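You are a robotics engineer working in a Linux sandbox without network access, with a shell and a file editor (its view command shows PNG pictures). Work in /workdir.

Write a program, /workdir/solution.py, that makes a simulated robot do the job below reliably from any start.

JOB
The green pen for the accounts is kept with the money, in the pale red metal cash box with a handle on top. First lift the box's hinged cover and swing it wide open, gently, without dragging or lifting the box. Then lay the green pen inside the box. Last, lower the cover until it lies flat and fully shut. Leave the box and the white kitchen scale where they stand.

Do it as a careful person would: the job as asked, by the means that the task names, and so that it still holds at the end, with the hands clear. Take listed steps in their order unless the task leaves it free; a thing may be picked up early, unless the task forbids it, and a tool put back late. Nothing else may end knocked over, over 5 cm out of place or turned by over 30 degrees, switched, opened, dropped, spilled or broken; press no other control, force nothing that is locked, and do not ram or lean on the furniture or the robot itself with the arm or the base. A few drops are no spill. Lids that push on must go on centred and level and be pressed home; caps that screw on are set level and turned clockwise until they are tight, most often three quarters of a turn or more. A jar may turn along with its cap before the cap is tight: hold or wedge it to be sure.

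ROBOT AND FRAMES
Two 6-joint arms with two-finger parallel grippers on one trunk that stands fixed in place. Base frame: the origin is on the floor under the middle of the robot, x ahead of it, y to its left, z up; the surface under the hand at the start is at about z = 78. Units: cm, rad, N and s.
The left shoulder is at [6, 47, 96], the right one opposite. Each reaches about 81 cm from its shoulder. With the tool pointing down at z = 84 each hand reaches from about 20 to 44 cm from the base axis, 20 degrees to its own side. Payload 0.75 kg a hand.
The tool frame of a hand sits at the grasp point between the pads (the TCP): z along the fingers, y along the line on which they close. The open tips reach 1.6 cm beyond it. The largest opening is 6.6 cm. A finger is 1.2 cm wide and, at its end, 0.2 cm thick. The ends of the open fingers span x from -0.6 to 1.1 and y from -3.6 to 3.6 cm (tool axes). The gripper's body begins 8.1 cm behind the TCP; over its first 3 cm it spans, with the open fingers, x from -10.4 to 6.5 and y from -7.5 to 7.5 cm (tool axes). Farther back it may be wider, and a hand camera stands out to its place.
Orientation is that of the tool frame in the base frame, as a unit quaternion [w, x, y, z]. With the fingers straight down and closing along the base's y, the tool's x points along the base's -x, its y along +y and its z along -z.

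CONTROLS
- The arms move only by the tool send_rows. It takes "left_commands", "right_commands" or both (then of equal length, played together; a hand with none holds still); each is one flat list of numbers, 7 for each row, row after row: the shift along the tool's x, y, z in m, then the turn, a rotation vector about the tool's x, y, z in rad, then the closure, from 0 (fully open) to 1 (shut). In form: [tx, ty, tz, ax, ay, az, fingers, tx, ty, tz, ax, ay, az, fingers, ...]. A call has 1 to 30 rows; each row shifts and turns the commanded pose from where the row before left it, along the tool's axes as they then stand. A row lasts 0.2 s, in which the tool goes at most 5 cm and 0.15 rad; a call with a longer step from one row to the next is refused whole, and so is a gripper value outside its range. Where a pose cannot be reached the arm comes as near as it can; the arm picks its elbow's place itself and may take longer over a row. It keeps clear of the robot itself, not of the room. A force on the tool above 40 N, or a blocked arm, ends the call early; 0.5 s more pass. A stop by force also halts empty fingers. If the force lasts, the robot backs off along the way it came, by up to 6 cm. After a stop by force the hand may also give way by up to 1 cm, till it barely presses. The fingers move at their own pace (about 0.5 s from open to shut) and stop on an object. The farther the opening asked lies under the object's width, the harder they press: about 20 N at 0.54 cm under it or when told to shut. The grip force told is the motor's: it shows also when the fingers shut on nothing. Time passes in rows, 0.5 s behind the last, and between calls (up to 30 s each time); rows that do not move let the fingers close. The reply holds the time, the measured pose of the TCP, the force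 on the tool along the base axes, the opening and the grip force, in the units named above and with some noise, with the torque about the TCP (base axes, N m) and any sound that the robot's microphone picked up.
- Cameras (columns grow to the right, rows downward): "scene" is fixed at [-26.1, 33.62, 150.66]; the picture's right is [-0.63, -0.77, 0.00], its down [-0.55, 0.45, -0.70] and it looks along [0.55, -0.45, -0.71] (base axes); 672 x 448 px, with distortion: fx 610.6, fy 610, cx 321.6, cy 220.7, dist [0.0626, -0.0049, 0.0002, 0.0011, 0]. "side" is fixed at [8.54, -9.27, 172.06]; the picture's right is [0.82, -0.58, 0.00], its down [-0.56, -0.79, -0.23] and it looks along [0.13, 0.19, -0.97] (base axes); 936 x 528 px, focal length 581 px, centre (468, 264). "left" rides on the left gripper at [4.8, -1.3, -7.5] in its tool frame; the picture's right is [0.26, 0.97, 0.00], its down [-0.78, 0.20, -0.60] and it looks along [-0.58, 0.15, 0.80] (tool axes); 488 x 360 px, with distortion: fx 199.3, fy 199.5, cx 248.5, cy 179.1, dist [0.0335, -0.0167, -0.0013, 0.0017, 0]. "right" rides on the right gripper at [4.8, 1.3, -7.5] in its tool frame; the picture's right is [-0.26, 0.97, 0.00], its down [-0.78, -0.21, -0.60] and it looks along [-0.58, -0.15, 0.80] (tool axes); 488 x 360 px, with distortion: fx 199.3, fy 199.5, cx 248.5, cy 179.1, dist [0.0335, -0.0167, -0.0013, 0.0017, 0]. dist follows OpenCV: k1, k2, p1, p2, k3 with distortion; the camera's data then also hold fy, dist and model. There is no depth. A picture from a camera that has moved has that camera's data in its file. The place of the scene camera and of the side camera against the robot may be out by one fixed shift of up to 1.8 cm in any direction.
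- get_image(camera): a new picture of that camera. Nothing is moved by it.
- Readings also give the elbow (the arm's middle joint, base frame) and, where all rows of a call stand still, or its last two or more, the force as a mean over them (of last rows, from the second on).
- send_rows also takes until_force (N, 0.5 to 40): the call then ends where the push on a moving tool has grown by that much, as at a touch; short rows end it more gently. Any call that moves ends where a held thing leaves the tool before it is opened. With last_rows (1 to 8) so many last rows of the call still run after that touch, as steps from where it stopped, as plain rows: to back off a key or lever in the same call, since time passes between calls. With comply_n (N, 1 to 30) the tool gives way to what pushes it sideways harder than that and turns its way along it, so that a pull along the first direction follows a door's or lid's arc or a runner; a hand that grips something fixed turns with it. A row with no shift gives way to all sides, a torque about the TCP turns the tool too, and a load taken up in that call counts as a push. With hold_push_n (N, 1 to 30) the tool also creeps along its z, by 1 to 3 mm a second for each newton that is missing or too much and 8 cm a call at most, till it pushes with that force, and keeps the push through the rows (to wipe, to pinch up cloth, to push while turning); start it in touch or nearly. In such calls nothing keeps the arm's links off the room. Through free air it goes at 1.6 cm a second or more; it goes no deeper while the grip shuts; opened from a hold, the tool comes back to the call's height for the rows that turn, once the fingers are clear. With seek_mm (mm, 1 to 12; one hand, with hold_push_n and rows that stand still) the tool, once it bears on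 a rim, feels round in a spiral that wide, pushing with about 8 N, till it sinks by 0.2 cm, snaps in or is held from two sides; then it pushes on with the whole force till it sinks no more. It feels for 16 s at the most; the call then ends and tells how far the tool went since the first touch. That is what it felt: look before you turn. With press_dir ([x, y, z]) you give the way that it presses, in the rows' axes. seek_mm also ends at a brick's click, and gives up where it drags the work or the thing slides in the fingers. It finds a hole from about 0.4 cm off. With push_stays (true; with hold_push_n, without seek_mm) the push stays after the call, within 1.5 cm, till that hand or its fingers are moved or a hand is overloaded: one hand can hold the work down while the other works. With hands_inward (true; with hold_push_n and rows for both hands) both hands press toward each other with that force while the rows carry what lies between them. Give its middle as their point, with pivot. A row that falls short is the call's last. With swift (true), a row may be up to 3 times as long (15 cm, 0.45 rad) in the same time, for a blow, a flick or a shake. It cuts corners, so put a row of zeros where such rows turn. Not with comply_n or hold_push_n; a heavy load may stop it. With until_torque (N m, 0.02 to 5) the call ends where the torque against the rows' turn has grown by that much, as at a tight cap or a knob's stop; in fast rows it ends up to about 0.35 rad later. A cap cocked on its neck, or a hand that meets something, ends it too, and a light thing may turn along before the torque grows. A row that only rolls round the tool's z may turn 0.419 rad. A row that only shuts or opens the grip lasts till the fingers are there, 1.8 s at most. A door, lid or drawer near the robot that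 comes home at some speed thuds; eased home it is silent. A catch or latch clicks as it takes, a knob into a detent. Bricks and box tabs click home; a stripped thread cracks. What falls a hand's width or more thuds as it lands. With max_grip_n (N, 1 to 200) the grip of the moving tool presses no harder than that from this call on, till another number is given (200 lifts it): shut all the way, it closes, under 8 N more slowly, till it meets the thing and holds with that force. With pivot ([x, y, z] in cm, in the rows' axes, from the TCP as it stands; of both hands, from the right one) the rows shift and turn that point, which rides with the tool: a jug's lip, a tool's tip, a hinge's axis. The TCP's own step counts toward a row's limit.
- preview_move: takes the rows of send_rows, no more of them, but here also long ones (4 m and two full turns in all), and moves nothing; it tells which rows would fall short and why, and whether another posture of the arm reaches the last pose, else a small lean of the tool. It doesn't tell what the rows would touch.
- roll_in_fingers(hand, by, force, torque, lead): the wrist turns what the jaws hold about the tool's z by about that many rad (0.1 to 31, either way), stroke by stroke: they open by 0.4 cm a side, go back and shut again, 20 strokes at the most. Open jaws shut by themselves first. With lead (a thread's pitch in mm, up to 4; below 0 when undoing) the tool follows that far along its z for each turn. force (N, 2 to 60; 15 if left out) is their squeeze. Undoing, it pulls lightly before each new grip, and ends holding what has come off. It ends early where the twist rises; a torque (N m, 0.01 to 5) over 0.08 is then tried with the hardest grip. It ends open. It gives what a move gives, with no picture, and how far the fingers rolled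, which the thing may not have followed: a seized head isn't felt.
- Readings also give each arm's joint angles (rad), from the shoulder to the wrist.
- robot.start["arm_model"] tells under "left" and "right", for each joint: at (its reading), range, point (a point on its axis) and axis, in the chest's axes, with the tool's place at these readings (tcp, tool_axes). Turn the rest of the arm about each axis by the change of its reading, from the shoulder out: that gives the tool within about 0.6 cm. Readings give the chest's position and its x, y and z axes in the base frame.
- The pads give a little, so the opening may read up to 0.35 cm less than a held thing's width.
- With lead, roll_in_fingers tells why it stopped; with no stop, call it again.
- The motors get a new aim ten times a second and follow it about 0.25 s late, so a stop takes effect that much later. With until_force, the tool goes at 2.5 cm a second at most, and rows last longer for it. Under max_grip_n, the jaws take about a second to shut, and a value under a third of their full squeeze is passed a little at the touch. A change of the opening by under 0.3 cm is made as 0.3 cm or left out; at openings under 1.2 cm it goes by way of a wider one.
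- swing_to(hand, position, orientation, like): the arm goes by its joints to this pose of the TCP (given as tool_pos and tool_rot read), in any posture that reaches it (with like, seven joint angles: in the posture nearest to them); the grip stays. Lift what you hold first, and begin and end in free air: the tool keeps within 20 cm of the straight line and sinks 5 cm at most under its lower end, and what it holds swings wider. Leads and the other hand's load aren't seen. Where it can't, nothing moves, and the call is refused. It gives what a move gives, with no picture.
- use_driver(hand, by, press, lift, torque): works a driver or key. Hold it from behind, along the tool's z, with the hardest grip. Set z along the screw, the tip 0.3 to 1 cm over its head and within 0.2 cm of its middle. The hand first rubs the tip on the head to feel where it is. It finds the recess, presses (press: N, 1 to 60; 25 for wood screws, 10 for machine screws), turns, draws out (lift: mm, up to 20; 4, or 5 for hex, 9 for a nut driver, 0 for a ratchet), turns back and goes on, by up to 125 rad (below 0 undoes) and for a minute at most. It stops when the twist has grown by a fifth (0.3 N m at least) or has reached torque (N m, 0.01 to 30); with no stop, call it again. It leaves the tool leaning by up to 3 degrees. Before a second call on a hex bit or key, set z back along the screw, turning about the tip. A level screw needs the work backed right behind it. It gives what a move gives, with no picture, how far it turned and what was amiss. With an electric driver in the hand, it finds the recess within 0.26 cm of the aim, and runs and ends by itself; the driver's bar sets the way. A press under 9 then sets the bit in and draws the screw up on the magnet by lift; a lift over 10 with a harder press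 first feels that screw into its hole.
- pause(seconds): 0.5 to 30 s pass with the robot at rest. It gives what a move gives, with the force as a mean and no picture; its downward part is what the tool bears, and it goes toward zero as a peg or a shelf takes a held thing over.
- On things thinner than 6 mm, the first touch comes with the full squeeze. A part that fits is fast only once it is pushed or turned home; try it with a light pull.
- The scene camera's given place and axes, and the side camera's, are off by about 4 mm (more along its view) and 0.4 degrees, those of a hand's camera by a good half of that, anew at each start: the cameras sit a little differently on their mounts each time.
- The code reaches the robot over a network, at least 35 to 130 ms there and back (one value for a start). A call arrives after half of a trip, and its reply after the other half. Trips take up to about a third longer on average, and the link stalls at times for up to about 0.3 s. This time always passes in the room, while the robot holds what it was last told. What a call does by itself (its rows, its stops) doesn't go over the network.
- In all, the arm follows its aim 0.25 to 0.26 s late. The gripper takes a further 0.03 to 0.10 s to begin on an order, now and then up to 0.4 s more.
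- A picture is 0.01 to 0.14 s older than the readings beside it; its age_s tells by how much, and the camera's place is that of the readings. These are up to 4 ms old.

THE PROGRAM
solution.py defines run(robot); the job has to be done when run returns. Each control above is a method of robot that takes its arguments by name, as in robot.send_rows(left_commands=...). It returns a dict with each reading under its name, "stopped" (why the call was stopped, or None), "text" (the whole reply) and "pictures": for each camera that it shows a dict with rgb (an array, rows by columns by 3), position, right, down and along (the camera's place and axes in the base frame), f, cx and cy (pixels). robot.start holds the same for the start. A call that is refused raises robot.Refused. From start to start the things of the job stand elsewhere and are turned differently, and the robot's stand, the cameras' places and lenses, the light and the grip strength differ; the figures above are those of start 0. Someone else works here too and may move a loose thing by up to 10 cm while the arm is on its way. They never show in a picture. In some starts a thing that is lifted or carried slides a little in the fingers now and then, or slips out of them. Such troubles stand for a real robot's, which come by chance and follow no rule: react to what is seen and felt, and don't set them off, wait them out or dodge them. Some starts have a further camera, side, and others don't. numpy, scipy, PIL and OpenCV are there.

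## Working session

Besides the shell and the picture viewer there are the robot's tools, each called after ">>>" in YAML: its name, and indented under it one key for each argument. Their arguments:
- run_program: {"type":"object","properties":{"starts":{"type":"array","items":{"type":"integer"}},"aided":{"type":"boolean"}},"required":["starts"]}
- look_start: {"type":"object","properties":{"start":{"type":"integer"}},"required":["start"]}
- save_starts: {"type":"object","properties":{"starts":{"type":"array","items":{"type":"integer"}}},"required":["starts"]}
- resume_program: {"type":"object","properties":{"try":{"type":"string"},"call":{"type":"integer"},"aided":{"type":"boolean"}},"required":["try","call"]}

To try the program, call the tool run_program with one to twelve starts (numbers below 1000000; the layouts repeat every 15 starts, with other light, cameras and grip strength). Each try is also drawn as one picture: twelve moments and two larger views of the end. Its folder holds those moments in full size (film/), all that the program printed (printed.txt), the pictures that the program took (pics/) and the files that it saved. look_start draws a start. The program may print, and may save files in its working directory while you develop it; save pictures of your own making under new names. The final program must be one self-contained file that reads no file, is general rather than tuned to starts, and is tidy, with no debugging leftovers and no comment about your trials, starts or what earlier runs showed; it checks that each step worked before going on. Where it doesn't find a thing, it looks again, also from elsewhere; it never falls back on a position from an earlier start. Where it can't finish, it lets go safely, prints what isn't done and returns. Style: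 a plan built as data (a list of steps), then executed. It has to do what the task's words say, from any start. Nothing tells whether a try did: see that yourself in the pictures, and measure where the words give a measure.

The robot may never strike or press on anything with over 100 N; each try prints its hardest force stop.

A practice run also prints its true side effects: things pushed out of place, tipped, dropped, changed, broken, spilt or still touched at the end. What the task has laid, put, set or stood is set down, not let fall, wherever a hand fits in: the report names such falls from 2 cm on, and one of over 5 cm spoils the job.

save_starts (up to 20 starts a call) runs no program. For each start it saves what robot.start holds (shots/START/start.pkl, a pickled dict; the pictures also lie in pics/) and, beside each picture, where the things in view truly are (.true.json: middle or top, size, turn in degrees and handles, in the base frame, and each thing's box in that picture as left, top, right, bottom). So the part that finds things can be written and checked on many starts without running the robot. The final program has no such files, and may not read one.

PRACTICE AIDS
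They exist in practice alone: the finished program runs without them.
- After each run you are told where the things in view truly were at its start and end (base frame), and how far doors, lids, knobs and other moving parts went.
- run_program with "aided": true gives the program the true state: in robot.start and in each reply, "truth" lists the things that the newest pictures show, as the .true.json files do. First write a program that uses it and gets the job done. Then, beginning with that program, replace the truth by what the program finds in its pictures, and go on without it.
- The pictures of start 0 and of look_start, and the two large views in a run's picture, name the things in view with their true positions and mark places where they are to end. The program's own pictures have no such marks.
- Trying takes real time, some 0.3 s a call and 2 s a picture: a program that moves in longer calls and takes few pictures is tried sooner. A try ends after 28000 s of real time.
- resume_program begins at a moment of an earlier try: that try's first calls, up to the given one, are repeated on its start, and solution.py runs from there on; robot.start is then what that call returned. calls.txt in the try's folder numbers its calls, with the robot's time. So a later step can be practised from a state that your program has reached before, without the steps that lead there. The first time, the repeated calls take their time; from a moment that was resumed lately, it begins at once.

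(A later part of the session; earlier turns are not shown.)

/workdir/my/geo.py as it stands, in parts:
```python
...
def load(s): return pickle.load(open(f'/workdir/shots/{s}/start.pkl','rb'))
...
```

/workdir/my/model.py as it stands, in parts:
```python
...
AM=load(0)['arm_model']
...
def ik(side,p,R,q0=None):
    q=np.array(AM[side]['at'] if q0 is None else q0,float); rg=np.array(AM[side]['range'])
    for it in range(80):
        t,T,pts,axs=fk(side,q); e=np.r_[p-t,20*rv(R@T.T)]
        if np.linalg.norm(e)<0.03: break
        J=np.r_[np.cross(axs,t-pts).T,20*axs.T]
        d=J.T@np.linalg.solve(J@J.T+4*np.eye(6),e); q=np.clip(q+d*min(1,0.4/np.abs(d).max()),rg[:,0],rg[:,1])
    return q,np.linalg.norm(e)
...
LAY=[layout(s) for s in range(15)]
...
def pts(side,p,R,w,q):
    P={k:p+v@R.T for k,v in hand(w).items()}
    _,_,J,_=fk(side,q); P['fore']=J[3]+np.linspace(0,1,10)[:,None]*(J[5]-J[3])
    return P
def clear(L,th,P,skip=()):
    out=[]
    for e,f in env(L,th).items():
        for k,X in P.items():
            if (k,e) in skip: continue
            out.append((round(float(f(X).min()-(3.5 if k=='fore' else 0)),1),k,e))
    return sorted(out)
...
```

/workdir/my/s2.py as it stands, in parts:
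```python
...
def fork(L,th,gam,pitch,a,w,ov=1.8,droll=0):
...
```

```bash
cd /workdir; cat my/xlib.py; cat my/e1.py; cat my/model.py; cat my/v.py; cat my/geo.py
```

```text
import numpy as np, pickle
from scipy.spatial.transform import Rotation as Rot
np.set_printoptions(precision=2,suppress=True,linewidth=160)
def unit(v): v=np.array(v,float); return v/np.linalg.norm(v)
def q2R(q): return Rot.from_quat([q[1],q[2],q[3],q[0]]).as_matrix()
def R2q(R): q=Rot.from_matrix(R).as_quat(); return [float(q[3]),float(q[0]),float(q[1]),float(q[2])]
def frame(z,y):
    z=unit(z); y=np.array(y,float); y=unit(y-z*(y@z)); return np.c_[np.cross(y,z),y,z]
def rv(R): return Rot.from_matrix(R).as_rotvec()
def Rv(v): return Rot.from_rotvec(v).as_matrix()
LOG=[]
class Arm:
    def __init__(s,robot,name):
        s.r=robot;s.n=name;s.last=robot.start;s.sync();s.g=1-robot.start[name+'_gripper_width']/6.6
        s.g=float(np.clip(s.g,0,1))
    def sync(s): s.p,s.R=s.meas()
    def meas(s): return np.array(s.last[s.n+'_tool_pos']),q2R(s.last[s.n+'_tool_rot'])
    def rows(s,path,lin=2.5,ang=0.12):
        p,R,g=s.p,s.R,s.g;out=[]
        for w in path:
            p1,R1=np.array(w[0],float),w[1]; g=w[2] if len(w)>2 else g
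            a=rv(R.T@R1); n=max(1,int(np.ceil(max(np.linalg.norm(p1-p)/lin,np.linalg.norm(a)/ang)-1e-6)))
            d=(p1-p)/n
            for i in range(n):
                out.append(list(R.T@d/100)+list(a/n)+[g]); R=R@Rv(a/n)
            p,R=p1,R1
        return out,p,R,g
    def go(s,path,lin=2.5,ang=0.12,still=0,tag='',**kw):
        rows,p,R,g=s.rows(path,lin,ang); rows+= [[0]*6+[g]]*still
        s.p,s.R,s.g=p,R,g
        for i in range(0,len(rows),30):
            s.last=s.r.send_rows(**{s.n+'_commands':[float(x) for r in rows[i:i+30] for x in r]},**kw)
            LOG.append((tag,s.last))
            if s.last['stopped']: print('STOP',s.last['stopped']); s.sync(); break
        s.show(tag); return s.last
    def show(s,tag=''):
        p,R=s.meas(); L=s.last
        lid=[t for t in L.get('truth',[]) if t['name']=='cash box lid']
        print(f"{tag} t={L['time']} {s.n} cmd",s.p,'err',p-s.p,'rot',np.degrees(rv(R@s.R.T)),'F',L[s.n+'_wrist_force'],'w',L[s.n+'_gripper_width'],L[s.n+'_finger_force'],'q',np.array(L[s.n+'_joint angles']),'lid',[t['now'] for t in lid])
    def preview(s,path):
        rows,_,_,_=s.rows(path,1000,1000)
        return s.r.preview_move(**{s.n+'_commands':[float(x) for r in rows for x in r]})
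def thing(rep,name):
    for t in rep['truth']:
        if t['name']==name: return t
def snap(robot,cam,tag=''):
    r=robot.get_image(camera=cam); LOG.append((tag,r))
    print(tag,cam,[(t['name'],t['centre'],t.get('now',t.get('yaw'))) for t in r.get('truth',[]) if t['name'] in('cash box lid','pen','cash box')]); return r
def save(): pickle.dump(LOG,open('log.pkl','wb'))
def settle(A,p,R,n=3,tol=0.15,tag='settle',**kw):
    for i in range(n):
        m,Rm=A.meas(); e=np.array(p)-m; er=rv(R@Rm.T)
        if np.linalg.norm(e)<tol and np.linalg.norm(er)<0.02: break
        A.go([(A.p+e,Rv(er)@A.R)],lin=1,tag=tag,**kw)
def park(L):
    if L.p[1]<40: L.go([([12,L.p[1],max(L.p[2],112)],L.R),([0,28,114],Rv([0,0,-0.8])@L.R)],tag='park')
def Rt(t,lean=0):
    t=np.radians(t); R=frame([np.sin(t),0,-np.cos(t)],[-np.cos(t),0,-np.sin(t)])
    return R@Rv([0,-np.radians(lean),0])
def run(robot):
    L=Arm(robot,'left');A=Arm(robot,'right')
    lid=thing(robot.start,'cash box lid'); H=np.array(lid['handles'][0]); P=np.array(lid['pivot'])
    park(L)
    R=Rt(20,25); print(R)
    A.go([(H-R[:,2]*16,R)],tag='over',still=2)
    snap(robot,'right')
    A.go([(H-R[:,2]*5,R,0.4)],tag='near',still=2); settle(A,H-R[:,2]*5,R)
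    snap(robot,'right')
    A.go([(A.p+R[:,2]*4.8,A.R)],lin=1,tag='at',still=2)
    snap(robot,'right')
    A.go([(A.p,A.R,1)],tag='grip',still=5,max_grip_n=8)
    snap(robot,'right')
    m,_=A.meas(); off=A.p-m; d=H-P; off=A.p-H
    def arc(t): return P+Rv([0,np.radians(t),0])@d+off
    R=A.R
    for t0 in (0,15,30):
        A.go([(arc(t),Rv([0,np.radians(max(0,t-20)*0.5),0])@R) for t in np.arange(t0+3,t0+16,3)],tag=f'arc{t0+15}',still=2)
        snap(robot,'scene')
    snap(robot,'right')
    A.go([(A.p,A.R,0.7)],tag='release',still=4)
    snap(robot,'scene')
    A.go([(A.p-A.R[:,2]*6,A.R)],tag='back',still=4)
    snap(robot,'scene');snap(robot,'right')
    save()
import sys; sys.path.insert(0,'/workdir/my')
from geo import *
from xlib import unit,frame,rv,Rv
AM=load(0)['arm_model']
def fk(side,q):
    m=AM[side]; R=np.eye(3); t=np.zeros(3); pts=[];axs=[]
    for i in range(7):
        a=np.array(m['axis'][i]); p=np.array(m['point'][i])
        pts.append(R@p+t+[0,0,96]); axs.append(R@a)
        if i==2: continue
        Q=Rv(unit(a)*(q[i]-m['at'][i])); t=R@(p-Q@p)+t; R=R@Q
    return R@m['tcp']+t+[0,0,96], R@np.array(m['tool_axes']).T, np.array(pts), np.array(axs)
def ik(side,p,R,q0=None):
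    q=np.array(AM[side]['at'] if q0 is None else q0,float); rg=np.array(AM[side]['range'])
    for it in range(80):
        t,T,pts,axs=fk(side,q); e=np.r_[p-t,20*rv(R@T.T)]
        if np.linalg.norm(e)<0.03: break
        J=np.r_[np.cross(axs,t-pts).T,20*axs.T]
        d=J.T@np.linalg.solve(J@J.T+4*np.eye(6),e); q=np.clip(q+d*min(1,0.4/np.abs(d).max()),rg[:,0],rg[:,1])
    return q,np.linalg.norm(e)
def grid(xs,ys,zs): return np.array([[x,y,z] for x in xs for y in ys for z in zs],float)
def hand(w):
    ls=np.linspace; P={}
    f=[]
    for z in ls(1.6,-8.1,9):
        k=min(1,(1.6-z)/6.6); hw=0.6+2.2*k; th=0.25+2.6*k
        for s in(-1,1): f.append(grid([-hw+.2,.2,hw+.2],[s*w/2,s*(w/2+th)],[z]))
    P['fing']=np.vstack(f)
    P['rail']=grid([-2.8,0,2.8],ls(-7.5,7.5,9),[-8.1,-10.5])
    P['mount']=grid([-10.4,-8,-5],[-2.3,0,2.3],[-8.1,-10.5,-13])
    P['cube']=grid([4,6.5],[-2.6,0,2.6],[-7.6,-10])
    P['wrist']=grid([-3,0,3],[-3,0,3],[-13,-17,-21,-23])
    return P
def sdbox(X,lo,hi):
    d=np.maximum(np.array(lo)-X,X-np.array(hi)); return np.linalg.norm(np.maximum(d,0),axis=1)+np.minimum(d.max(1),0)
def layout(s):
    T=truth(s); dr=[t for t in T.values() if 'drawer' in t['name']]
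    kx=dr[0]['handles'][0][0]; y0=min(t['centre'][1] for t in dr)
    if s%15==8: y0=-38.4
    return dict(kx=kx,y0=y0,P=np.array(T['cash box lid']['pivot']),pen=np.array(T['pen']['centre']),pyaw=T['pen']['yaw'])
LAY=[layout(s) for s in range(15)]
def env(L,th):
    kx,y0,P=L['kx'],L['y0'],L['P']; Q=Rv([0,np.radians(th),0])
    return {'cab':lambda X:np.minimum(sdbox(X,[kx+2.3,y0-6,99],[99,y0+43,200]),sdbox(X,[kx+3.5,y0-7,98.4],[99,y0+44,200])),
     'knob':lambda X:sdbox(X,[kx-0.6,y0-1.2,100.7],[99,y0+38.2,200]),
     'shelf':lambda X:sdbox(X,[kx-12.7,y0+46,0],[99,200,200]),
     'table':lambda X:X[:,2]-78,
     'scale':lambda X:sdbox(X,[kx-7,y0-1.5,0],[kx+15.5,y0+15,80]),
     'plat':lambda X:sdbox(X,[-30,-70,0],[18,70,83.5]),
     'body':lambda X:sdbox(X-P,[-14.1,-10,-6],[-0.1,10,-0.1]),
     'lid':lambda X:sdbox((X-P)@Q,[-14.3,-10.2,0],[0,10.2,1.2]),
     }
def pts(side,p,R,w,q):
    P={k:p+v@R.T for k,v in hand(w).items()}
    _,_,J,_=fk(side,q); P['fore']=J[3]+np.linspace(0,1,10)[:,None]*(J[5]-J[3])
    return P
def clear(L,th,P,skip=()):
    out=[]
    for e,f in env(L,th).items():
        for k,X in P.items():
            if (k,e) in skip: continue
            out.append((round(float(f(X).min()-(3.5 if k=='fore' else 0)),1),k,e))
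    return sorted(out)
def lidpt(L,th,a,y,h): return L['P']+Rv([0,np.radians(th),0])@[-a,y,h]
def RL(phi,psi):
    t=np.radians(phi); R=frame([np.sin(t),0,-np.cos(t)],[np.cos(t),0,np.sin(t)]); return R@Rv([0,-np.radians(psi),0])
def RF(gam,pitch,roll):
    g,p=np.radians([gam,pitch]); z=[np.cos(g)*np.cos(p),np.sin(g)*np.cos(p),-np.sin(p)]
    return frame(z,[-np.sin(g),np.cos(g),0])@Rv([0,0,np.radians(roll)])
if __name__=='__main__':
    np.set_printoptions(precision=2,suppress=True,linewidth=170)
    for s in (0,2,3,5,8,9,12,13):
        L=LAY[s]
        for th,phi in((0,35),(35,35)):
            R=RL(phi,25); p=lidpt(L,th,11.6,0,3.5); q,e=ik('left',p,R)
            print(s,th,q,round(e,1),clear(L,th,pts('left',p,R,0.8,q),[('fing','lid'),('fing','body')])[:3])
import sys,glob; sys.path.insert(0,'/workdir/my')
from geo import load,truth,bright
exec(''.join(open(f).read() for f in sorted(glob.glob('/workdir/src/[abc]_*.py'))))
np.set_printoptions(precision=2,suppress=True,linewidth=170)
def mkview(rep,cam): return View(rep['pictures'][cam],rep[cam+'_tool_pos'] if cam in('left','right') else None)
def draw(view,box,size=330,label=''):
    places,oc,px,n=outline(view,box); im=bright(np.clip(view.rgb,0,255)[:,:,::-1],0.7)
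    if len(px)<3: return cv2.resize(im,(size,size))
    t,c=edges_near(view,px,n,3,own_shade(view,box))
    m=(px.min(0)+px.max(0))/2; r=np.ptp(px,axis=0).max()/2*1.25; k=size/2/r
    M=np.array([[k,0,size/2-k*m[0]],[0,k,size/2-k*m[1]]]); o=cv2.warpAffine(im,M,(size,size),flags=cv2.INTER_CUBIC)
    for p,q,w in zip(px,t,c):
        cv2.circle(o,tuple(np.rint(M@[*p,1]).astype(int)),1,(0,255,0) if w>0.15 and np.linalg.norm(p-q)<1.5 else (0,0,255),-1)
    cv2.putText(o,label,(3,14),0,0.45,(0,255,255)); return o
def sheet(ims,cols=6,out='/workdir/my/t.png'):
    ims=list(ims)+[np.zeros_like(ims[0])]*(-len(ims)%cols)
    cv2.imwrite(out,np.vstack([np.hstack(ims[i:i+cols]) for i in range(0,len(ims),cols)]))
import pickle,json,glob,cv2,numpy as np
def load(s): return pickle.load(open(f'/workdir/shots/{s}/start.pkl','rb'))
def truth(s):
    seen={}
    for f in glob.glob(f'/workdir/shots/{s}/pics/*.true.json'):
        for t in json.load(open(f))['things']: seen[t['name']]=t
    return seen
def KD(p):
    K=np.array([[p['f'],0,p['cx']],[0,p.get('fy',p['f']),p['cy']],[0,0,1.]])
    return K,np.array(p.get('dist',np.zeros(5)),float)
def Rm(p): return np.array([p['right'],p['down'],p['along']],float)
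def proj(p,X):
    K,D=KD(p); Xc=(np.atleast_2d(X)-p['position'])@Rm(p).T
    return cv2.projectPoints(Xc.astype(float),np.zeros(3),np.zeros(3),K,D)[0][:,0]
def ray(p,uv):
    K,D=KD(p); n=cv2.undistortPoints(np.array(uv,float).reshape(-1,1,2),K,D)[:,0]
    d=np.c_[n,np.ones(len(n))]@Rm(p); return d/np.linalg.norm(d,axis=1,keepdims=True)
def onplane(p,uv,axis,val):
    d=ray(p,uv); t=(val-p['position'][axis])/d[:,axis]; return p['position']+d*t[:,None]
def crop(im,x0,y0,x1,y1,k,step=20):
    c=cv2.resize(im[y0:y1,x0:x1],None,fx=k,fy=k,interpolation=cv2.INTER_CUBIC)
    for x in range((x0//step+1)*step,x1,step):
        X=int((x-x0+.5)*k); cv2.line(c,(X,0),(X,8),(0,255,255)); cv2.putText(c,str(x),(X-12,20),0,0.35,(0,255,255))
    for y in range((y0//step+1)*step,y1,step):
        Y=int((y-y0+.5)*k); cv2.line(c,(0,Y),(8,Y),(0,255,255)); cv2.putText(c,str(y),(10,Y+4),0,0.35,(0,255,255))
    return c
def bright(im,g=0.6): return (255*(im/255.)**g).astype(np.uint8)
```

```bash
cd /workdir; cat my/s2.py my/s3.py my/s1.py; cat my/t1.py my/t3.py my/tile.py; cat runs/003_start14/printed.txt; ls runs/003_start14 runs/003_start14/pics; python3 -c "
import json;print(json.dumps(json.load(open('shots/0/pics/000_side.true.json')))[:3000])"
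```

```text
from model import *
import itertools
np.set_printoptions(precision=2,suppress=True,linewidth=170)
def fork(L,th,gam,pitch,a,w,ov=1.8,droll=0):
    g,p=np.radians([gam,pitch]); z=np.array([np.cos(g)*np.cos(p),np.sin(g)*np.cos(p),-np.sin(p)])
    Q=Rv([0,np.radians(th),0]); n=Q[:,2]; R=frame(z,-n)@Rv([0,0,np.radians(droll)])
    T=Q.T@R  # tool axes in lid frame
    # lid rests on the inner tip (tool +y side is under the lid)
    tip_in=T@[0,w/2,1.6]; tip_out=T@[0,-w/2,1.6]
    y=-10.2+ov-min(tip_in[1],tip_out[1]); h=0.6-(tip_in[2]+tip_out[2])/2
    # centre the play: inner tip gap to underside vs outer finger gap to the corner
    best=None
    for h in np.arange(-3,4,0.1):
        c=np.array([-a,y,h]); g1=-(c+tip_in)[2]
        zs=np.linspace(1.6,-5,20); o=c+(np.c_[0*zs,-w/2+0*zs,zs]@T.T); i=c+(np.c_[0*zs,w/2+0*zs,zs]@T.T)
        g2=(o[o[:,1]>-10.2][:,2]-1.2).min(); g1=(-i[i[:,1]>-10.2][:,2]).min()
        if best is None or min(g1,g2)>best[0]: best=(min(g1,g2),h)
    return L['P']+Q@[-a,y,best[1]],R,best[0],(y,best[1])
if __name__=='__main__':
  S=(0,3,9,12,13)
  for th in (30,60,85,100):
    res=[]
    for gam,pitch,a,dr in itertools.product((35,45,55,65),(0,10,20),(8,9.5,11),(0,)):
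        cs=[];qs=[]
        for s in S:
            L=LAY[s]; p,R,gap,yh=fork(L,th,gam,pitch,a,5.5,droll=dr); q,e=ik('right',p,R,[1,0.3,0,1.8,-0.8*0,-0.5,0]); qs.append(q)
            P=pts('right',p,R,5.5,q)
            cs+=clear(L,th,P,[('fing','lid')])[:3]
            if e>0.2: cs.append((-9,'ik',s))
        qs=np.array(qs); cs=sorted(cs); u=[]
        for c in cs:
            if c[1:] not in [x[1:] for x in u]: u.append(c)
        res.append((u[0][0],f"{th} g{gam} p{pitch} a{a} gap {gap:.1f} yh {np.array(yh)} elb {qs[:,3].min():.2f} wr {np.abs(qs[:,5]).min():.2f} {u[:3]}"))
    for r in sorted(res)[::-1][:9]: print(r[1])
from s2 import *
L=LAY[3];L2=LAY[0]
for th in (30,50,75,96):
    res=[]
    for gam,pitch,a,dr in itertools.product((40,47,55,62),(0,5,10,18),(7,8,9,10),(-30,-20,-10,0,10)):
        p,R,gap,yh=fork(L,th,gam,pitch,a,6,droll=dr,ov=1.7)
        cs=[]
        for l in (L,L2):
            P={k:p-L['P']+l['P']+v@R.T for k,v in hand(6).items()}
            cs+=clear(l,th,P,[('fing','lid')])[:4]
        cs=sorted(cs);u=[]
        for c in cs:
            if c[1:] not in [x[1:] for x in u]: u.append(c)
        if gap>0.7: res.append((u[0][0],f"{th} g{gam} p{pitch} a{a} dr{dr} gap {gap:.1f} yh {np.array(yh)} {u[:3]}"))
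    for r in sorted(res)[::-1][:(10 if th>70 else 5)]: print(r[1])
from model import *
np.set_printoptions(precision=2,suppress=True,linewidth=170)
S=(0,2,3,5,8,9,12,13)
print('left')
for th in (0,35,42):
  for phi in (25,35,42):
    for psi in (0,10,18):
        cs=[];qs=[]
        for s in S:
            L=LAY[s];R=RL(phi,psi); p=lidpt(L,th,11.6,-1,3.5)-0.4*R[:,2]; q,e=ik('left',p,R); qs.append(q)
            cs+=clear(L,th,pts('left',p,R,2.5,q),[('fing','lid'),('fing','body')])[:3]
        qs=np.array(qs); cs=sorted(cs); u=[]
        for c in cs:
            if c[1:] not in [x[1:] for x in u]: u.append(c)
        print(th,phi,psi,'elb',qs[:,3].min().round(2),'wr',np.abs(qs[:,5]).min().round(2),u[:3])
from v import *
import time
ims=[]
for cam in sys.argv[1].split(','):
  rows=[]
  for s in range(int(sys.argv[2]),int(sys.argv[3])):
    st=load(s); P=np.array(truth(s)['cash box lid']['pivot']); v=mkview(st,cam); t=time.time()
    g=search_box(v,0,np.arange(28,66,1.),np.arange(-26,27,1.),(-30,-15,0,15,30))
    if not g: print(cam,s,'none'); continue
    b=max([fit_box(v,k,(5,0.4 if v.on_hand else 0.7,10,0.01,3 if v.on_hand else 0.3)) for k in g],key=lambda b:b.support*b.share); g=g[0]
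    bad=np.linalg.norm((b.hinge-P)[:2])>3 or abs(b.yaw)>(6 if v.on_hand else 2) or b.share<0.6
    rows.append(np.r_[b.hinge-P,b.yaw,np.degrees(b.skew),b.support,b.share,time.time()-t])
    if bad: print(cam,s,'guess',(g.hinge-P)[:2],g.yaw,'fit',rows[-1])
    if bad: ims.append(draw(v,b,label=f'{cam} {s}'))
  print(cam,np.percentile(rows,[10,50,90],axis=0))
sheet(ims[:24])
from v import *
ims=[]
for cam in('scene','side','right','left'):
  R=[];miss=[];false=[]
  for s in range(60):
    st=load(s); T=truth(s); c=np.array(T['pen']['centre']); a=np.radians(T['pen']['yaw']); d=np.array([np.cos(a),np.sin(a),0]); vw=mkview(st,cam)
    pens=find_pens(vw); good=[p for p in pens if np.linalg.norm(p.middle-c)<7]
    false+=[(s,round(float(p.merit),2)) for p in pens if np.linalg.norm(p.middle-c)>=7]
    vis=vw.shows(vw.project(c[None],np.zeros(3)))[0]
    flip=good and good[0].toward_tip@d
    if not good:
        if vis: miss.append(s)
    else:
        p=good[0]; R.append([s,(p.middle-c)@p.toward_tip,(p.middle-c)@np.cross(Z,d),p.toward_tip@d,np.degrees(np.arcsin(np.cross(d,p.toward_tip)[2])),p.barrel,p.merit])
  R=np.array(R); print(cam,len(R),'miss',miss,'false',false); print(np.percentile(R[:,1:],[5,50,95],axis=0)); print('sign-',R[R[:,3]<0][:,0].astype(int).tolist() if (R[:,3]<0).mean()<.5 else R[R[:,3]>0][:,0].astype(int).tolist())
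import sys,cv2,numpy as np
def tile(files,out='/workdir/my/t.png',cols=3,h=400,g=0.7):
    ims=[]
    for f in files:
        im=cv2.imread(f) if isinstance(f,str) else f
        im=(255*(im/255.)**g).astype(np.uint8)
        im=cv2.resize(im,None,fx=h/im.shape[0],fy=h/im.shape[0],interpolation=cv2.INTER_CUBIC)
        if isinstance(f,str): cv2.putText(im,f.split('/')[-1],(5,18),0,0.5,(0,255,255),1)
        ims.append(im)
    w=max(i.shape[1] for i in ims); rows=(len(ims)+cols-1)//cols
    S=np.zeros((rows*h,min(cols,len(ims))*w,3),np.uint8)
    for k,i in enumerate(ims): S[k//cols*h:k//cols*h+i.shape[0],k%cols*w:k%cols*w+i.shape[1]]=i
    cv2.imwrite(out,S)
if __name__=='__main__': tile(sys.argv[3:],cols=int(sys.argv[1]),h=int(sys.argv[2]))
park t=3.4 left cmd [  0.  28. 114.] err [-0.15 -0.37 -0.15] rot [-0.17 -0.61  0.33] F [-2.1, -10.7, 7.0] w 6.59 0.1 q [ 1.89 -0.47  0.    1.76 -0.01  1.86  1.09] lid [-0.0]
[[ 0.14 -0.94  0.31]
 [-0.91  0.    0.42]
 [-0.4  -0.34 -0.85]]
over t=7.4 right cmd [ 24.44  -0.76 101.23] err [ 0.07  0.08 -0.51] rot [-0.67 -0.26 -0.19] F [3.4, 13.8, 4.3] w 6.59 0.1 q [ 1.26  0.17  0.    1.64 -0.23  0.84 -0.28] lid [-0.0]
 right [('cash box lid', [33.8, 6.0, 84.7], -0.0), ('pen', [27.8, -16.2, 78.5], -112.0), ('cash box', [33.9, 6.0, 81.0], -90.0)]
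near t=9.4 right cmd [27.85  3.89 91.86] err [-0.24 -0.33  0.12] rot [-0.23 -0.15  0.17] F [-5.3, -15.9, 0.6] w 4.02 0.0 q [ 1.22  0.41  0.    1.57 -0.25  0.64 -0.27] lid [-0.0]
settle t=10.2 right cmd [28.09  4.21 91.74] err [-0.16 -0.24  0.18] rot [-0.27 -0.45  0.25] F [-6.4, -18.1, -1.4] w 4.02 0.0 q [ 1.22  0.43  0.    1.55 -0.25  0.64 -0.27] lid [-0.0]
 right [('cash box lid', [33.8, 6.0, 84.7], -0.0), ('pen', [27.8, -16.2, 78.5], -112.0), ('cash box', [33.9, 6.0, 81.0], -90.0)]
at t=12.3 right cmd [29.58  6.24 87.65] err [-0.11 -0.1   0.19] rot [-0.41 -0.23  0.02] F [-7.8, -17.5, 2.3] w 4.02 0.0 q [ 1.2   0.56  0.    1.46 -0.25  0.6  -0.27] lid [-0.0]
 right [('cash box lid', [33.8, 6.0, 84.7], -0.0), ('pen', [27.8, -16.2, 78.5], -112.0), ('cash box', [33.9, 6.0, 81.0], -90.0)]
grip t=16.6 right cmd [29.58  6.24 87.65] err [ 0.4  -0.08  0.35] rot [ 0.03 -0.07 -0.21] F [-2.2, -9.8, 3.2] w 0.78 17.0 q [ 1.19  0.56  0.    1.46 -0.24  0.59 -0.28] lid [-0.0]
 right [('cash box lid', [33.7, 6.0, 84.7], -0.0), ('pen', [27.8, -16.2, 78.5], -112.0), ('cash box', [33.8, 6.0, 81.0], -90.0)]
arc15 t=18.6 right cmd [30.88  6.24 90.53] err [-0.67 -0.09 -1.55] rot [-1.49  1.06  0.12] F [-6.4, -10.8, -6.9] w 0.78 17.2 q [ 1.18  0.56  0.    1.41 -0.19  0.67 -0.34] lid [4.8]
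 scene [('cash box lid', [33.8, 6.0, 85.3], 4.8), ('pen', [27.8, -16.2, 78.5], -112.0), ('cash box', [33.8, 6.0, 81.0], -90.0)]
arc30 t=20.7 right cmd [32.88  6.24 92.98] err [-0.54  0.08 -0.64] rot [-0.52  0.34  0.26] F [-7.7, -12.8, -5.6] w 0.78 16.9 q [ 1.12  0.57  0.    1.28 -0.03  0.8  -0.49] lid [22.8]
 scene [('cash box lid', [34.8, 6.0, 87.5], 22.8), ('pen', [27.8, -16.2, 78.5], -112.0), ('cash box', [34.2, 6.0, 81.0], -90.0)]
arc45 t=22.8 right cmd [35.45  6.24 94.83] err [-0.72  0.08  0.07] rot [-0.14  0.23  0.13] F [-15.7, -21.5, -5.0] w 0.78 17.4 q [ 1.04  0.62  0.    1.08  0.14  1.   -0.61] lid [39.1]
 scene [('cash box lid', [36.0, 5.9, 89.1], 39.2), ('pen', [27.8, -16.2, 78.5], -112.0), ('cash box', [34.1, 5.8, 81.0], -89.0)]
 right [('cash box lid', [36.0, 5.9, 89.1], 39.2), ('pen', [27.8, -16.2, 78.5], -112.0), ('cash box', [34.1, 5.8, 81.0], -89.0)]
release t=24.7 right cmd [35.45  6.24 94.83] err [-0.52  0.04  0.16] rot [0.   0.29 0.57] F [-11.4, -14.9, -2.2] w 2.03 1.3 q [ 1.03  0.63  0.    1.07  0.15  1.   -0.62] lid [37.2]
 scene [('cash box lid', [35.8, 5.9, 89.0], 37.2), ('pen', [27.8, -16.2, 78.5], -112.0), ('cash box', [34.1, 5.8, 81.0], -89.0)]
back t=26.8 right cmd [ 34.75   3.69 100.21] err [ 0.07  0.15 -1.53] rot [-1.31  1.04  0.15] F [12.9, 22.4, 2.4] w 1.99 0.1 q [ 1.01  0.54  0.    1.09  0.14  1.1  -0.62] lid [-0.0]
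 scene [('cash box lid', [34.0, 5.8, 84.7], -0.0), ('pen', [27.8, -16.2, 78.5], -112.0), ('cash box', [34.1, 5.8, 81.0], -89.0)]
 right [('cash box lid', [34.0, 5.8, 84.7], -0.0), ('pen', [27.8, -16.2, 78.5], -112.0), ('cash box', [34.1, 5.8, 81.0], -89.0)]
runs/003_start14:
calls.txt
film
film.png
log.pkl
pics
printed.txt
solution.py

runs/003_start14/pics:
000_left.json
000_left.png
000_right.json
000_right.png
000_scene.json
000_scene.png
000_side.json
000_side.png
004_right.json
004_right.png
007_right.json
007_right.png
009_right.json
009_right.png
012_right.json
012_right.png
014_scene.json
014_scene.png
016_scene.json
016_scene.png
018_scene.json
018_scene.png
019_right.json
019_right.png
021_scene.json
021_scene.png
023_scene.json
023_scene.png
024_right.json
024_right.png
{"time_s": 0.0, "things": [{"name": "cash box lid", "centre": [29.0, 11.0, 84.7], "handles": [[24.6, 11.0, 87.6]], "moves": "turns", "axis": [0.0, 1.0, 0.0], "pivot": [36.2, 11.0, 84.1], "now": -0.0, "shut_open": [0.0, 100.0], "box": [438, 147, 575, 294]}, {"name": "pen", "centre": [21.1, -6.0, 78.5], "size": [14.2, 1.2, 1.0], "yaw": -90.0, "tilt": 0, "foot_top_z": [78.0, 79.0], "box": [504, 303, 557, 375]}, {"name": "coriander drawer", "centre": [48.2, -6.2, 102.4], "handles": [[40.4, -6.2, 101.9]], "moves": "slides", "axis": [-1.0, 0.0, 0.0], "now": 0.0, "shut_open": [0.0, 11.3], "box": [677, 213, 738, 263]}, {"name": "cardamom drawer", "centre": [48.2, -6.2, 111.9], "handles": [[40.4, -6.2, 111.4]], "moves": "slides", "axis": [-1.0, 0.0, 0.0], "now": 0.0, "shut_open": [0.0, 11.3], "box": [674, 134, 781, 244]}, {"name": "coriander packet", "centre": [50.0, -6.2, 100.9], "corners": [[54.3, -9.4, 101.2], [54.3, -3.0, 101.2], [45.7, -3.0, 101.2], [45.7, -9.4, 101.2]], "top_z": 102.1}, {"name": "cumin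 drawer", "centre": [48.2, 6.1, 102.4], "handles": [[40.4, 6.1, 101.9]], "moves": "slides", "axis": [-1.0, 0.0, 0.0], "now": 0.0, "shut_open": [0.0, 11.3], "box": [593, 95, 675, 185]}, {"name": "cloves drawer", "centre": [48.2, 6.1, 111.9], "handles": [[40.4, 6.1, 111.4]], "moves": "slides", "axis": [-1.0, 0.0, 0.0], "now": 0.0, "shut_open": [0.0, 11.3], "box": [609, 49, 707, 162]}, {"name": "cumin packet", "centre": [50.0, 6.1, 100.9], "corners": [[54.3, 2.9, 101.2], [54.3, 9.3, 101.2], [45.8, 9.3, 101.2], [45.7, 2.9, 101.2]], "top_z": 102.1}, {"name": "pepper drawer", "centre": [48.2, -18.5, 102.4], "handles": [[40.4, -18.5, 101.9]], "moves": "slides", "axis": [-1.0, 0.0, 0.0], "now": 0.0, "shut_open": [0.0, 11.3], "box": [710, 245, 810, 341]}, {"name": "fenugreek drawer", "centre": [48.2, -18.5, 111.9], "handles": [[40.4, -18.5, 111.4]], "moves": "slides", "axis": [-1.0, 0.0, 0.0], "now": -0.0, "shut_open": [0.0, 11.3], "box": [744, 221, 867, 332]}, {"name": "dried anchovies drawer", "centre": [48.2, -6.2, 121.4], "handles": [[40.4, -6.2, 120.9]], "moves": "slides", "axis": [-1.0, 0.0, 0.0], "now": 0.0, "shut_open": [0.0, 11.3], "box": [706, 85, 840, 218]}, {"name": "curry powder drawer", "centre": [48.2, 18.4, 111.9], "handles": [[40.4, 18.4, 111.4]], "moves": "slides", "axis": [-1.0, 0.0, 0.0], "now": 0.0, "shut_open": [0.0, 11.3], "box": [547, 0, 632, 85]}, {"name": "sugar drawer", "centre": [48.2, 6.1, 121.4], "handles": [[40.4, 6.1, 120.9]], "moves": "slides", "axis": [-1.0, 0.0, 0.0], "now": 0.0, "shut_open": [0.0, 11.3], "box": [630, 0, 749, 125]}, {"name": "salt drawer", "centre": [48.2, 18.4, 121.4], "handles": [[40.4, 18.4, 120.9]], "moves": "slides", "axis": [-1.0, 0.0, 0.0], "now": 0.0, "shut_open": [0.0, 11.3], "box": [574, 0, 649, 38]}, {"name": "peanuts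 drawer", "centre": [48.2, -18.5, 121.4], "handles": [[40.4, -18.5, 120.9]], "moves": "slides", "axis": [-1.0, 0.0, 0.0], "now": 0.0, "shut_open": [0.0, 11.3], "box": [789, 187, 936, 32
```

View /workdir/runs/003_start14/film.png

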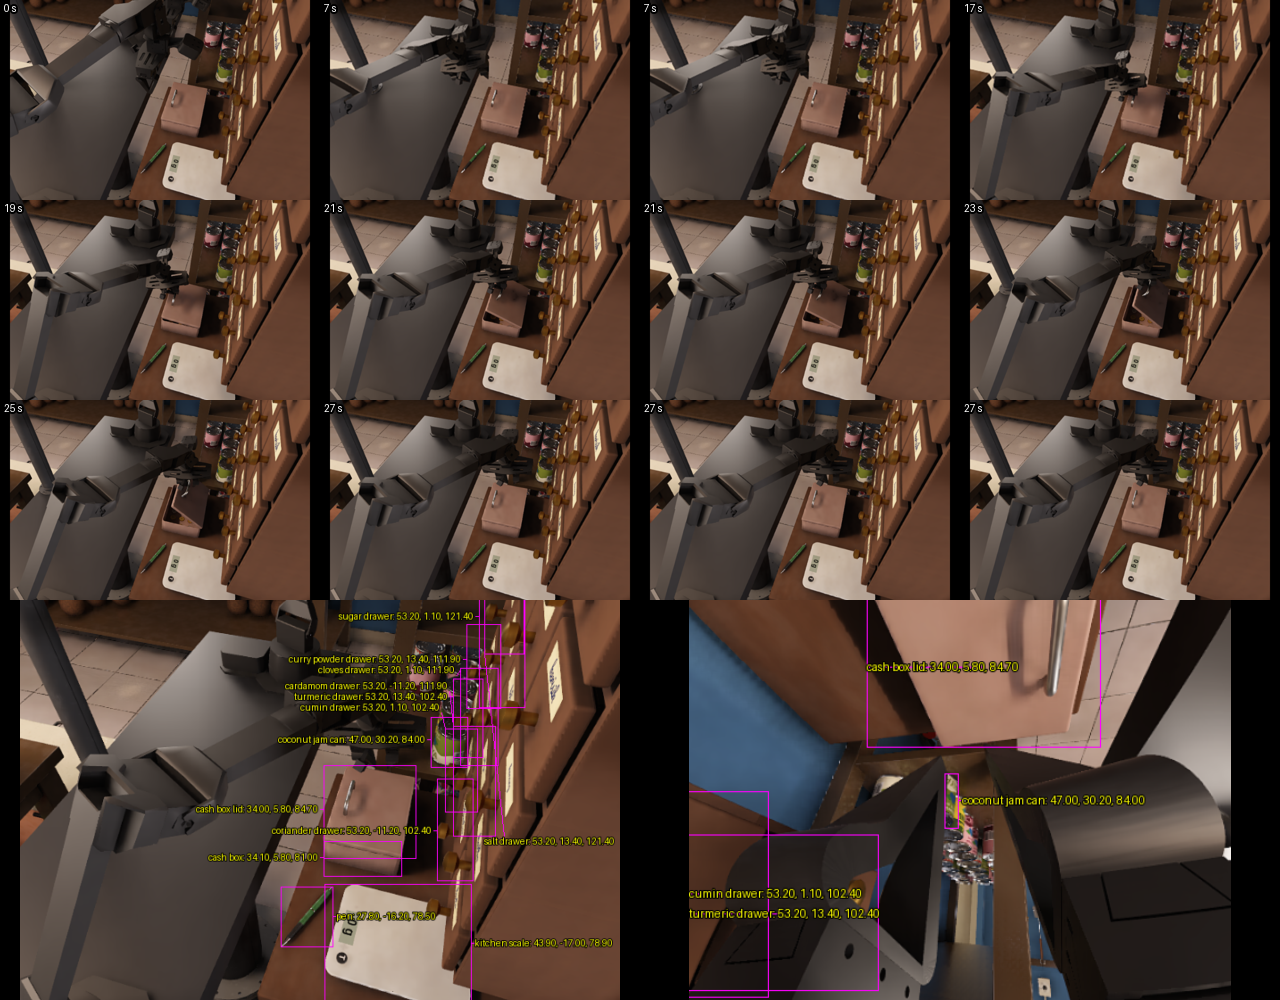

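```bash
cd /workdir/my; cat > s4.py <<'E'
from s2 import *
print(np.array(AM['right']['range']).T); print(np.array(AM['right']['point'])); print(np.array(AM['right']['axis'])); print(AM['right']['at'],AM['right']['tcp'])
for s in range(15):
    st=load(s); L=LAY[s]; print(s,L['P'][:2],'kx',L['kx'],st['left_tool_pos'],st['right_tool_pos'],list(st['pictures']),st['pictures']['scene']['position'])
for th,gam,pitch,a,w,dr in((31,55,18,9.5,4.6,0),(60,55,9,8.5,4.6,-10),(93,56,1,7.3,4.6,-22)):
  for s in (0,3,5,8,12,13):
    L=LAY[s]; p,R,gap,yh=fork(L,th,gam,pitch,a,w,droll=dr,ov=1.7); q,e=ik('right',p,R,[1,0.3,0,1.8,0,-0.5,0])
    print(th,s,p,q,round(e,1),round(gap,2),np.array(yh),clear(L,th,pts('right',p,R,w,q),[('fing','lid')])[:2])
  print(R)
E
python3 s4.py; python3 -c "
import pickle
L=pickle.load(open('/workdir/runs/003_start14/log.pkl','rb'))
print(L[5][1]['text']); print(L[5][1].keys())"
```

```text
[[-3.05 -1.82  0.    0.03 -3.05 -1.83 -3.05]
 [ 3.05  1.22  0.    3.11  3.05  2.2   3.05]]
[[  6.   -47.    -4.81]
 [  6.   -47.     0.  ]
 [  6.   -47.     0.  ]
 [ 15.15 -29.78  23.56]
 [ 24.3  -12.54  27.93]
 [ 28.88  -3.92  30.11]
 [ 28.78  -4.06  19.64]]
[[ 0.    0.    1.  ]
 [-0.88  0.47  0.  ]
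 [ 0.    0.    0.  ]
 [-0.88  0.47  0.  ]
 [ 0.46  0.86  0.22]
 [-0.88  0.47  0.  ]
 [-0.01 -0.01 -1.  ]]
[1.08245, 0.49532, 0.0, 0.85556, 0.00227, 1.80711, 1.08176] [28.7, -4.19, 10.14]
0 [36.2 11. ] kx 40.4 [22.41, 18.37, 113.96] [28.71, -4.19, 106.13] ['scene', 'right', 'left', 'side'] [-26.1   33.62 150.66]
1 [47.1 -1.9] kx 45.4 [27.5, 8.87, 110.08] [30.8, -17.56, 106.87] ['scene', 'right', 'left', 'side'] [-33.46 -65.74 221.05]
2 [42.8  6. ] kx 45.4 [25.77, 13.27, 113.92] [26.23, -12.41, 108.42] ['scene', 'right', 'left', 'side'] [-14.86 -51.54 145.77]
3 [57.1 -0.1] kx 55.4 [32.64, 13.7, 106.3] [31.33, -16.56, 106.3] ['scene', 'right', 'left', 'side'] [ 45.41 -98.66 163.06]
4 [43.  6.] kx 45.4 [26.23, 12.31, 109.52] [27.41, -9.53, 106.32] ['scene', 'right', 'left', 'side'] [  9.   -66.19 136.69]
5 [47.1  8.8] kx 45.4 [25.64, 13.76, 115.16] [27.5, -9.37, 106.81] ['scene', 'right', 'left', 'side'] [ 10.24 -85.31 166.36]
6 [36.8 11. ] kx 40.4 [28.84, 20.26, 111.22] [27.78, -8.21, 106.26] ['scene', 'right', 'left', 'side'] [-14.42  40.47 151.56]
7 [47.1 -1.6] kx 45.4 [27.7, 8.57, 107.1] [29.66, -19.37, 111.3] ['scene', 'right', 'left', 'side'] [ 34.56 -56.5  155.49]
8 [52.1 -6.3] kx 50.4 [29.95, 46.99, 110.05] [31.07, -17.04, 110.46] ['scene', 'right', 'left', 'side'] [-15.59 -41.09 143.66]
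9 [42.1  6.5] kx 40.4 [26.6, 11.44, 106.86] [27.97, -7.55, 106.76] ['scene', 'right', 'left', 'side'] [ 32.   -52.97 157.02]
10 [42.  1.] kx 45.4 [27.05, 10.38, 106.24] [26.31, -12.13, 110.6] ['scene', 'right', 'left', 'side'] [ 33.11 -71.6  139.28]
11 [52.1  1. ] kx 50.4 [27.91, 7.75, 106.75] [31.3, -16.59, 106.84] ['scene', 'right', 'left', 'side'] [-18.58 -55.06 135.4 ]
12 [ 47.1 -11.1] kx 45.4 [30.05, 47.09, 114.52] [34.22, -44.47, 114.69] ['scene', 'right', 'left', 'side'] [ 43.18 -80.75 200.98]
13 [47.2 11. ] kx 50.4 [30.21, 18.62, 110.69] [28.04, -7.33, 106.24] ['scene', 'right', 'left', 'side'] [-16.23  42.6  142.69]
14 [41.  6.] kx 45.4 [25.6, 13.18, 109.21] [26.47, -11.83, 110.04] ['scene', 'right', 'left', 'side'] [ 39.3  -54.64 152.16]
31 0 [28.37  1.28 89.51] [ 1.23  0.44  0.    2.12  0.41 -0.7  -1.37] 0.0 1.67 [-9.72  0.6 ] [(2.3, 'fing', 'body'), (2.9, 'rail', 'plat')]
31 3 [49.27 -9.82 89.51] [ 0.59  0.52  0.    1.94 -0.61 -0.65 -0.75] 0.0 1.67 [-9.72  0.6 ] [(2.3, 'fing', 'body'), (4.8, 'rail', 'lid')]
31 5 [39.27 -0.92 89.51] [ 0.94  0.5   0.    1.99 -0.04 -0.6  -1.11] 0.0 1.67 [-9.72  0.6 ] [(2.3, 'fing', 'body'), (4.8, 'rail', 'lid')]
31 8 [ 44.27 -16.02  89.51] [ 0.51  0.37  0.    2.25 -0.61 -0.8  -0.83] 0.0 1.67 [-9.72  0.6 ] [(2.3, 'fing', 'body'), (4.8, 'rail', 'lid')]
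31 12 [ 39.27 -20.82  89.51] [ 0.44  0.26  0.    2.5  -0.63 -0.93 -0.9 ] 0.0 1.67 [-9.72  0.6 ] [(2.3, 'fing', 'body'), (4.8, 'rail', 'lid')]
31 13 [39.37  1.28 89.51] [ 0.97  0.54  0.    1.91  0.02 -0.56 -1.15] 0.0 1.67 [-9.72  0.6 ] [(2.3, 'fing', 'body'), (4.8, 'rail', 'lid')]
[[ 0.67 -0.51  0.55]
 [-0.63  0.01  0.78]
 [-0.4  -0.86 -0.31]]
60 0 [32.3   1.85 91.66] [ 1.14  0.49  0.    2.07  0.24 -0.84 -0.99] 0.0 1.0 [-9.15  0.4 ] [(3.7, 'fing', 'body'), (4.7, 'mount', 'lid')]
60 3 [53.2  -9.25 91.66] [ 0.54  0.61  0.    1.81 -0.61 -0.77 -0.46] 0.0 1.0 [-9.15  0.4 ] [(2.7, 'rail', 'knob'), (3.7, 'fing', 'body')]
60 5 [43.2  -0.35 91.66] [ 0.87  0.57  0.    1.9  -0.14 -0.74 -0.77] 0.0 1.0 [-9.15  0.4 ] [(2.7, 'rail', 'knob'), (3.7, 'fing', 'body')]
60 8 [ 48.2  -15.45  91.66] [ 0.46  0.46  0.    2.13 -0.62 -0.94 -0.54] 0.0 1.0 [-9.15  0.4 ] [(2.7, 'rail', 'knob'), (3.7, 'fing', 'body')]
60 12 [ 43.2  -20.25  91.66] [ 0.39  0.35  0.    2.38 -0.65 -1.07 -0.6 ] 0.0 1.0 [-9.15  0.4 ] [(2.7, 'rail', 'knob'), (3.7, 'fing', 'body')]
60 13 [43.3   1.85 91.66] [ 0.9   0.6   0.    1.82 -0.09 -0.69 -0.79] 0.0 1.0 [-9.15  0.4 ] [(3.7, 'fing', 'body'), (4.7, 'mount', 'lid')]
[[ 0.56 -0.61  0.57]
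 [-0.52  0.28  0.81]
 [-0.65 -0.74 -0.16]]
93 0 [36.78  2.38 91.38] [ 1.03  0.61  0.    1.96  0.07 -0.99 -0.37] 0.0 0.67 [-8.62  0.2 ] [(3.1, 'rail', 'body'), (3.2, 'fing', 'body')]
93 3 [57.68 -8.72 91.38] [ 0.49  0.77  0.    1.61 -0.64 -0.89  0.09] 0.0 0.67 [-8.62  0.2 ] [(1.9, 'rail', 'cab'), (2.1, 'mount', 'knob')]
93 5 [47.68  0.18 91.38] [ 0.79  0.71  0.    1.74 -0.25 -0.88 -0.18] 0.0 0.67 [-8.62  0.2 ] [(1.9, 'rail', 'cab'), (2.1, 'mount', 'knob')]
93 8 [ 52.68 -14.92  91.38] [ 0.41  0.62  0.    1.94 -0.65 -1.07  0.01] 0.0 0.67 [-8.62  0.2 ] [(1.9, 'rail', 'cab'), (2.1, 'mount', 'knob')]
93 12 [ 47.68 -19.72  91.38] [ 0.34  0.52  0.    2.2  -0.69 -1.22 -0.07] 0.0 0.67 [-8.62  0.2 ] [(1.9, 'rail', 'cab'), (2.1, 'mount', 'knob')]
93 13 [47.78  2.38 91.38] [ 0.82  0.75  0.    1.66 -0.21 -0.83 -0.19] 0.0 0.67 [-8.62  0.2 ] [(3.1, 'rail', 'body'), (3.2, 'fing', 'body')]
[[ 0.26 -0.79  0.56]
 [-0.2   0.52  0.83]
 [-0.95 -0.33 -0.02]]
taken
dict_keys(['stopped', 'text', 'taken', 'truth', 'pictures'])
```

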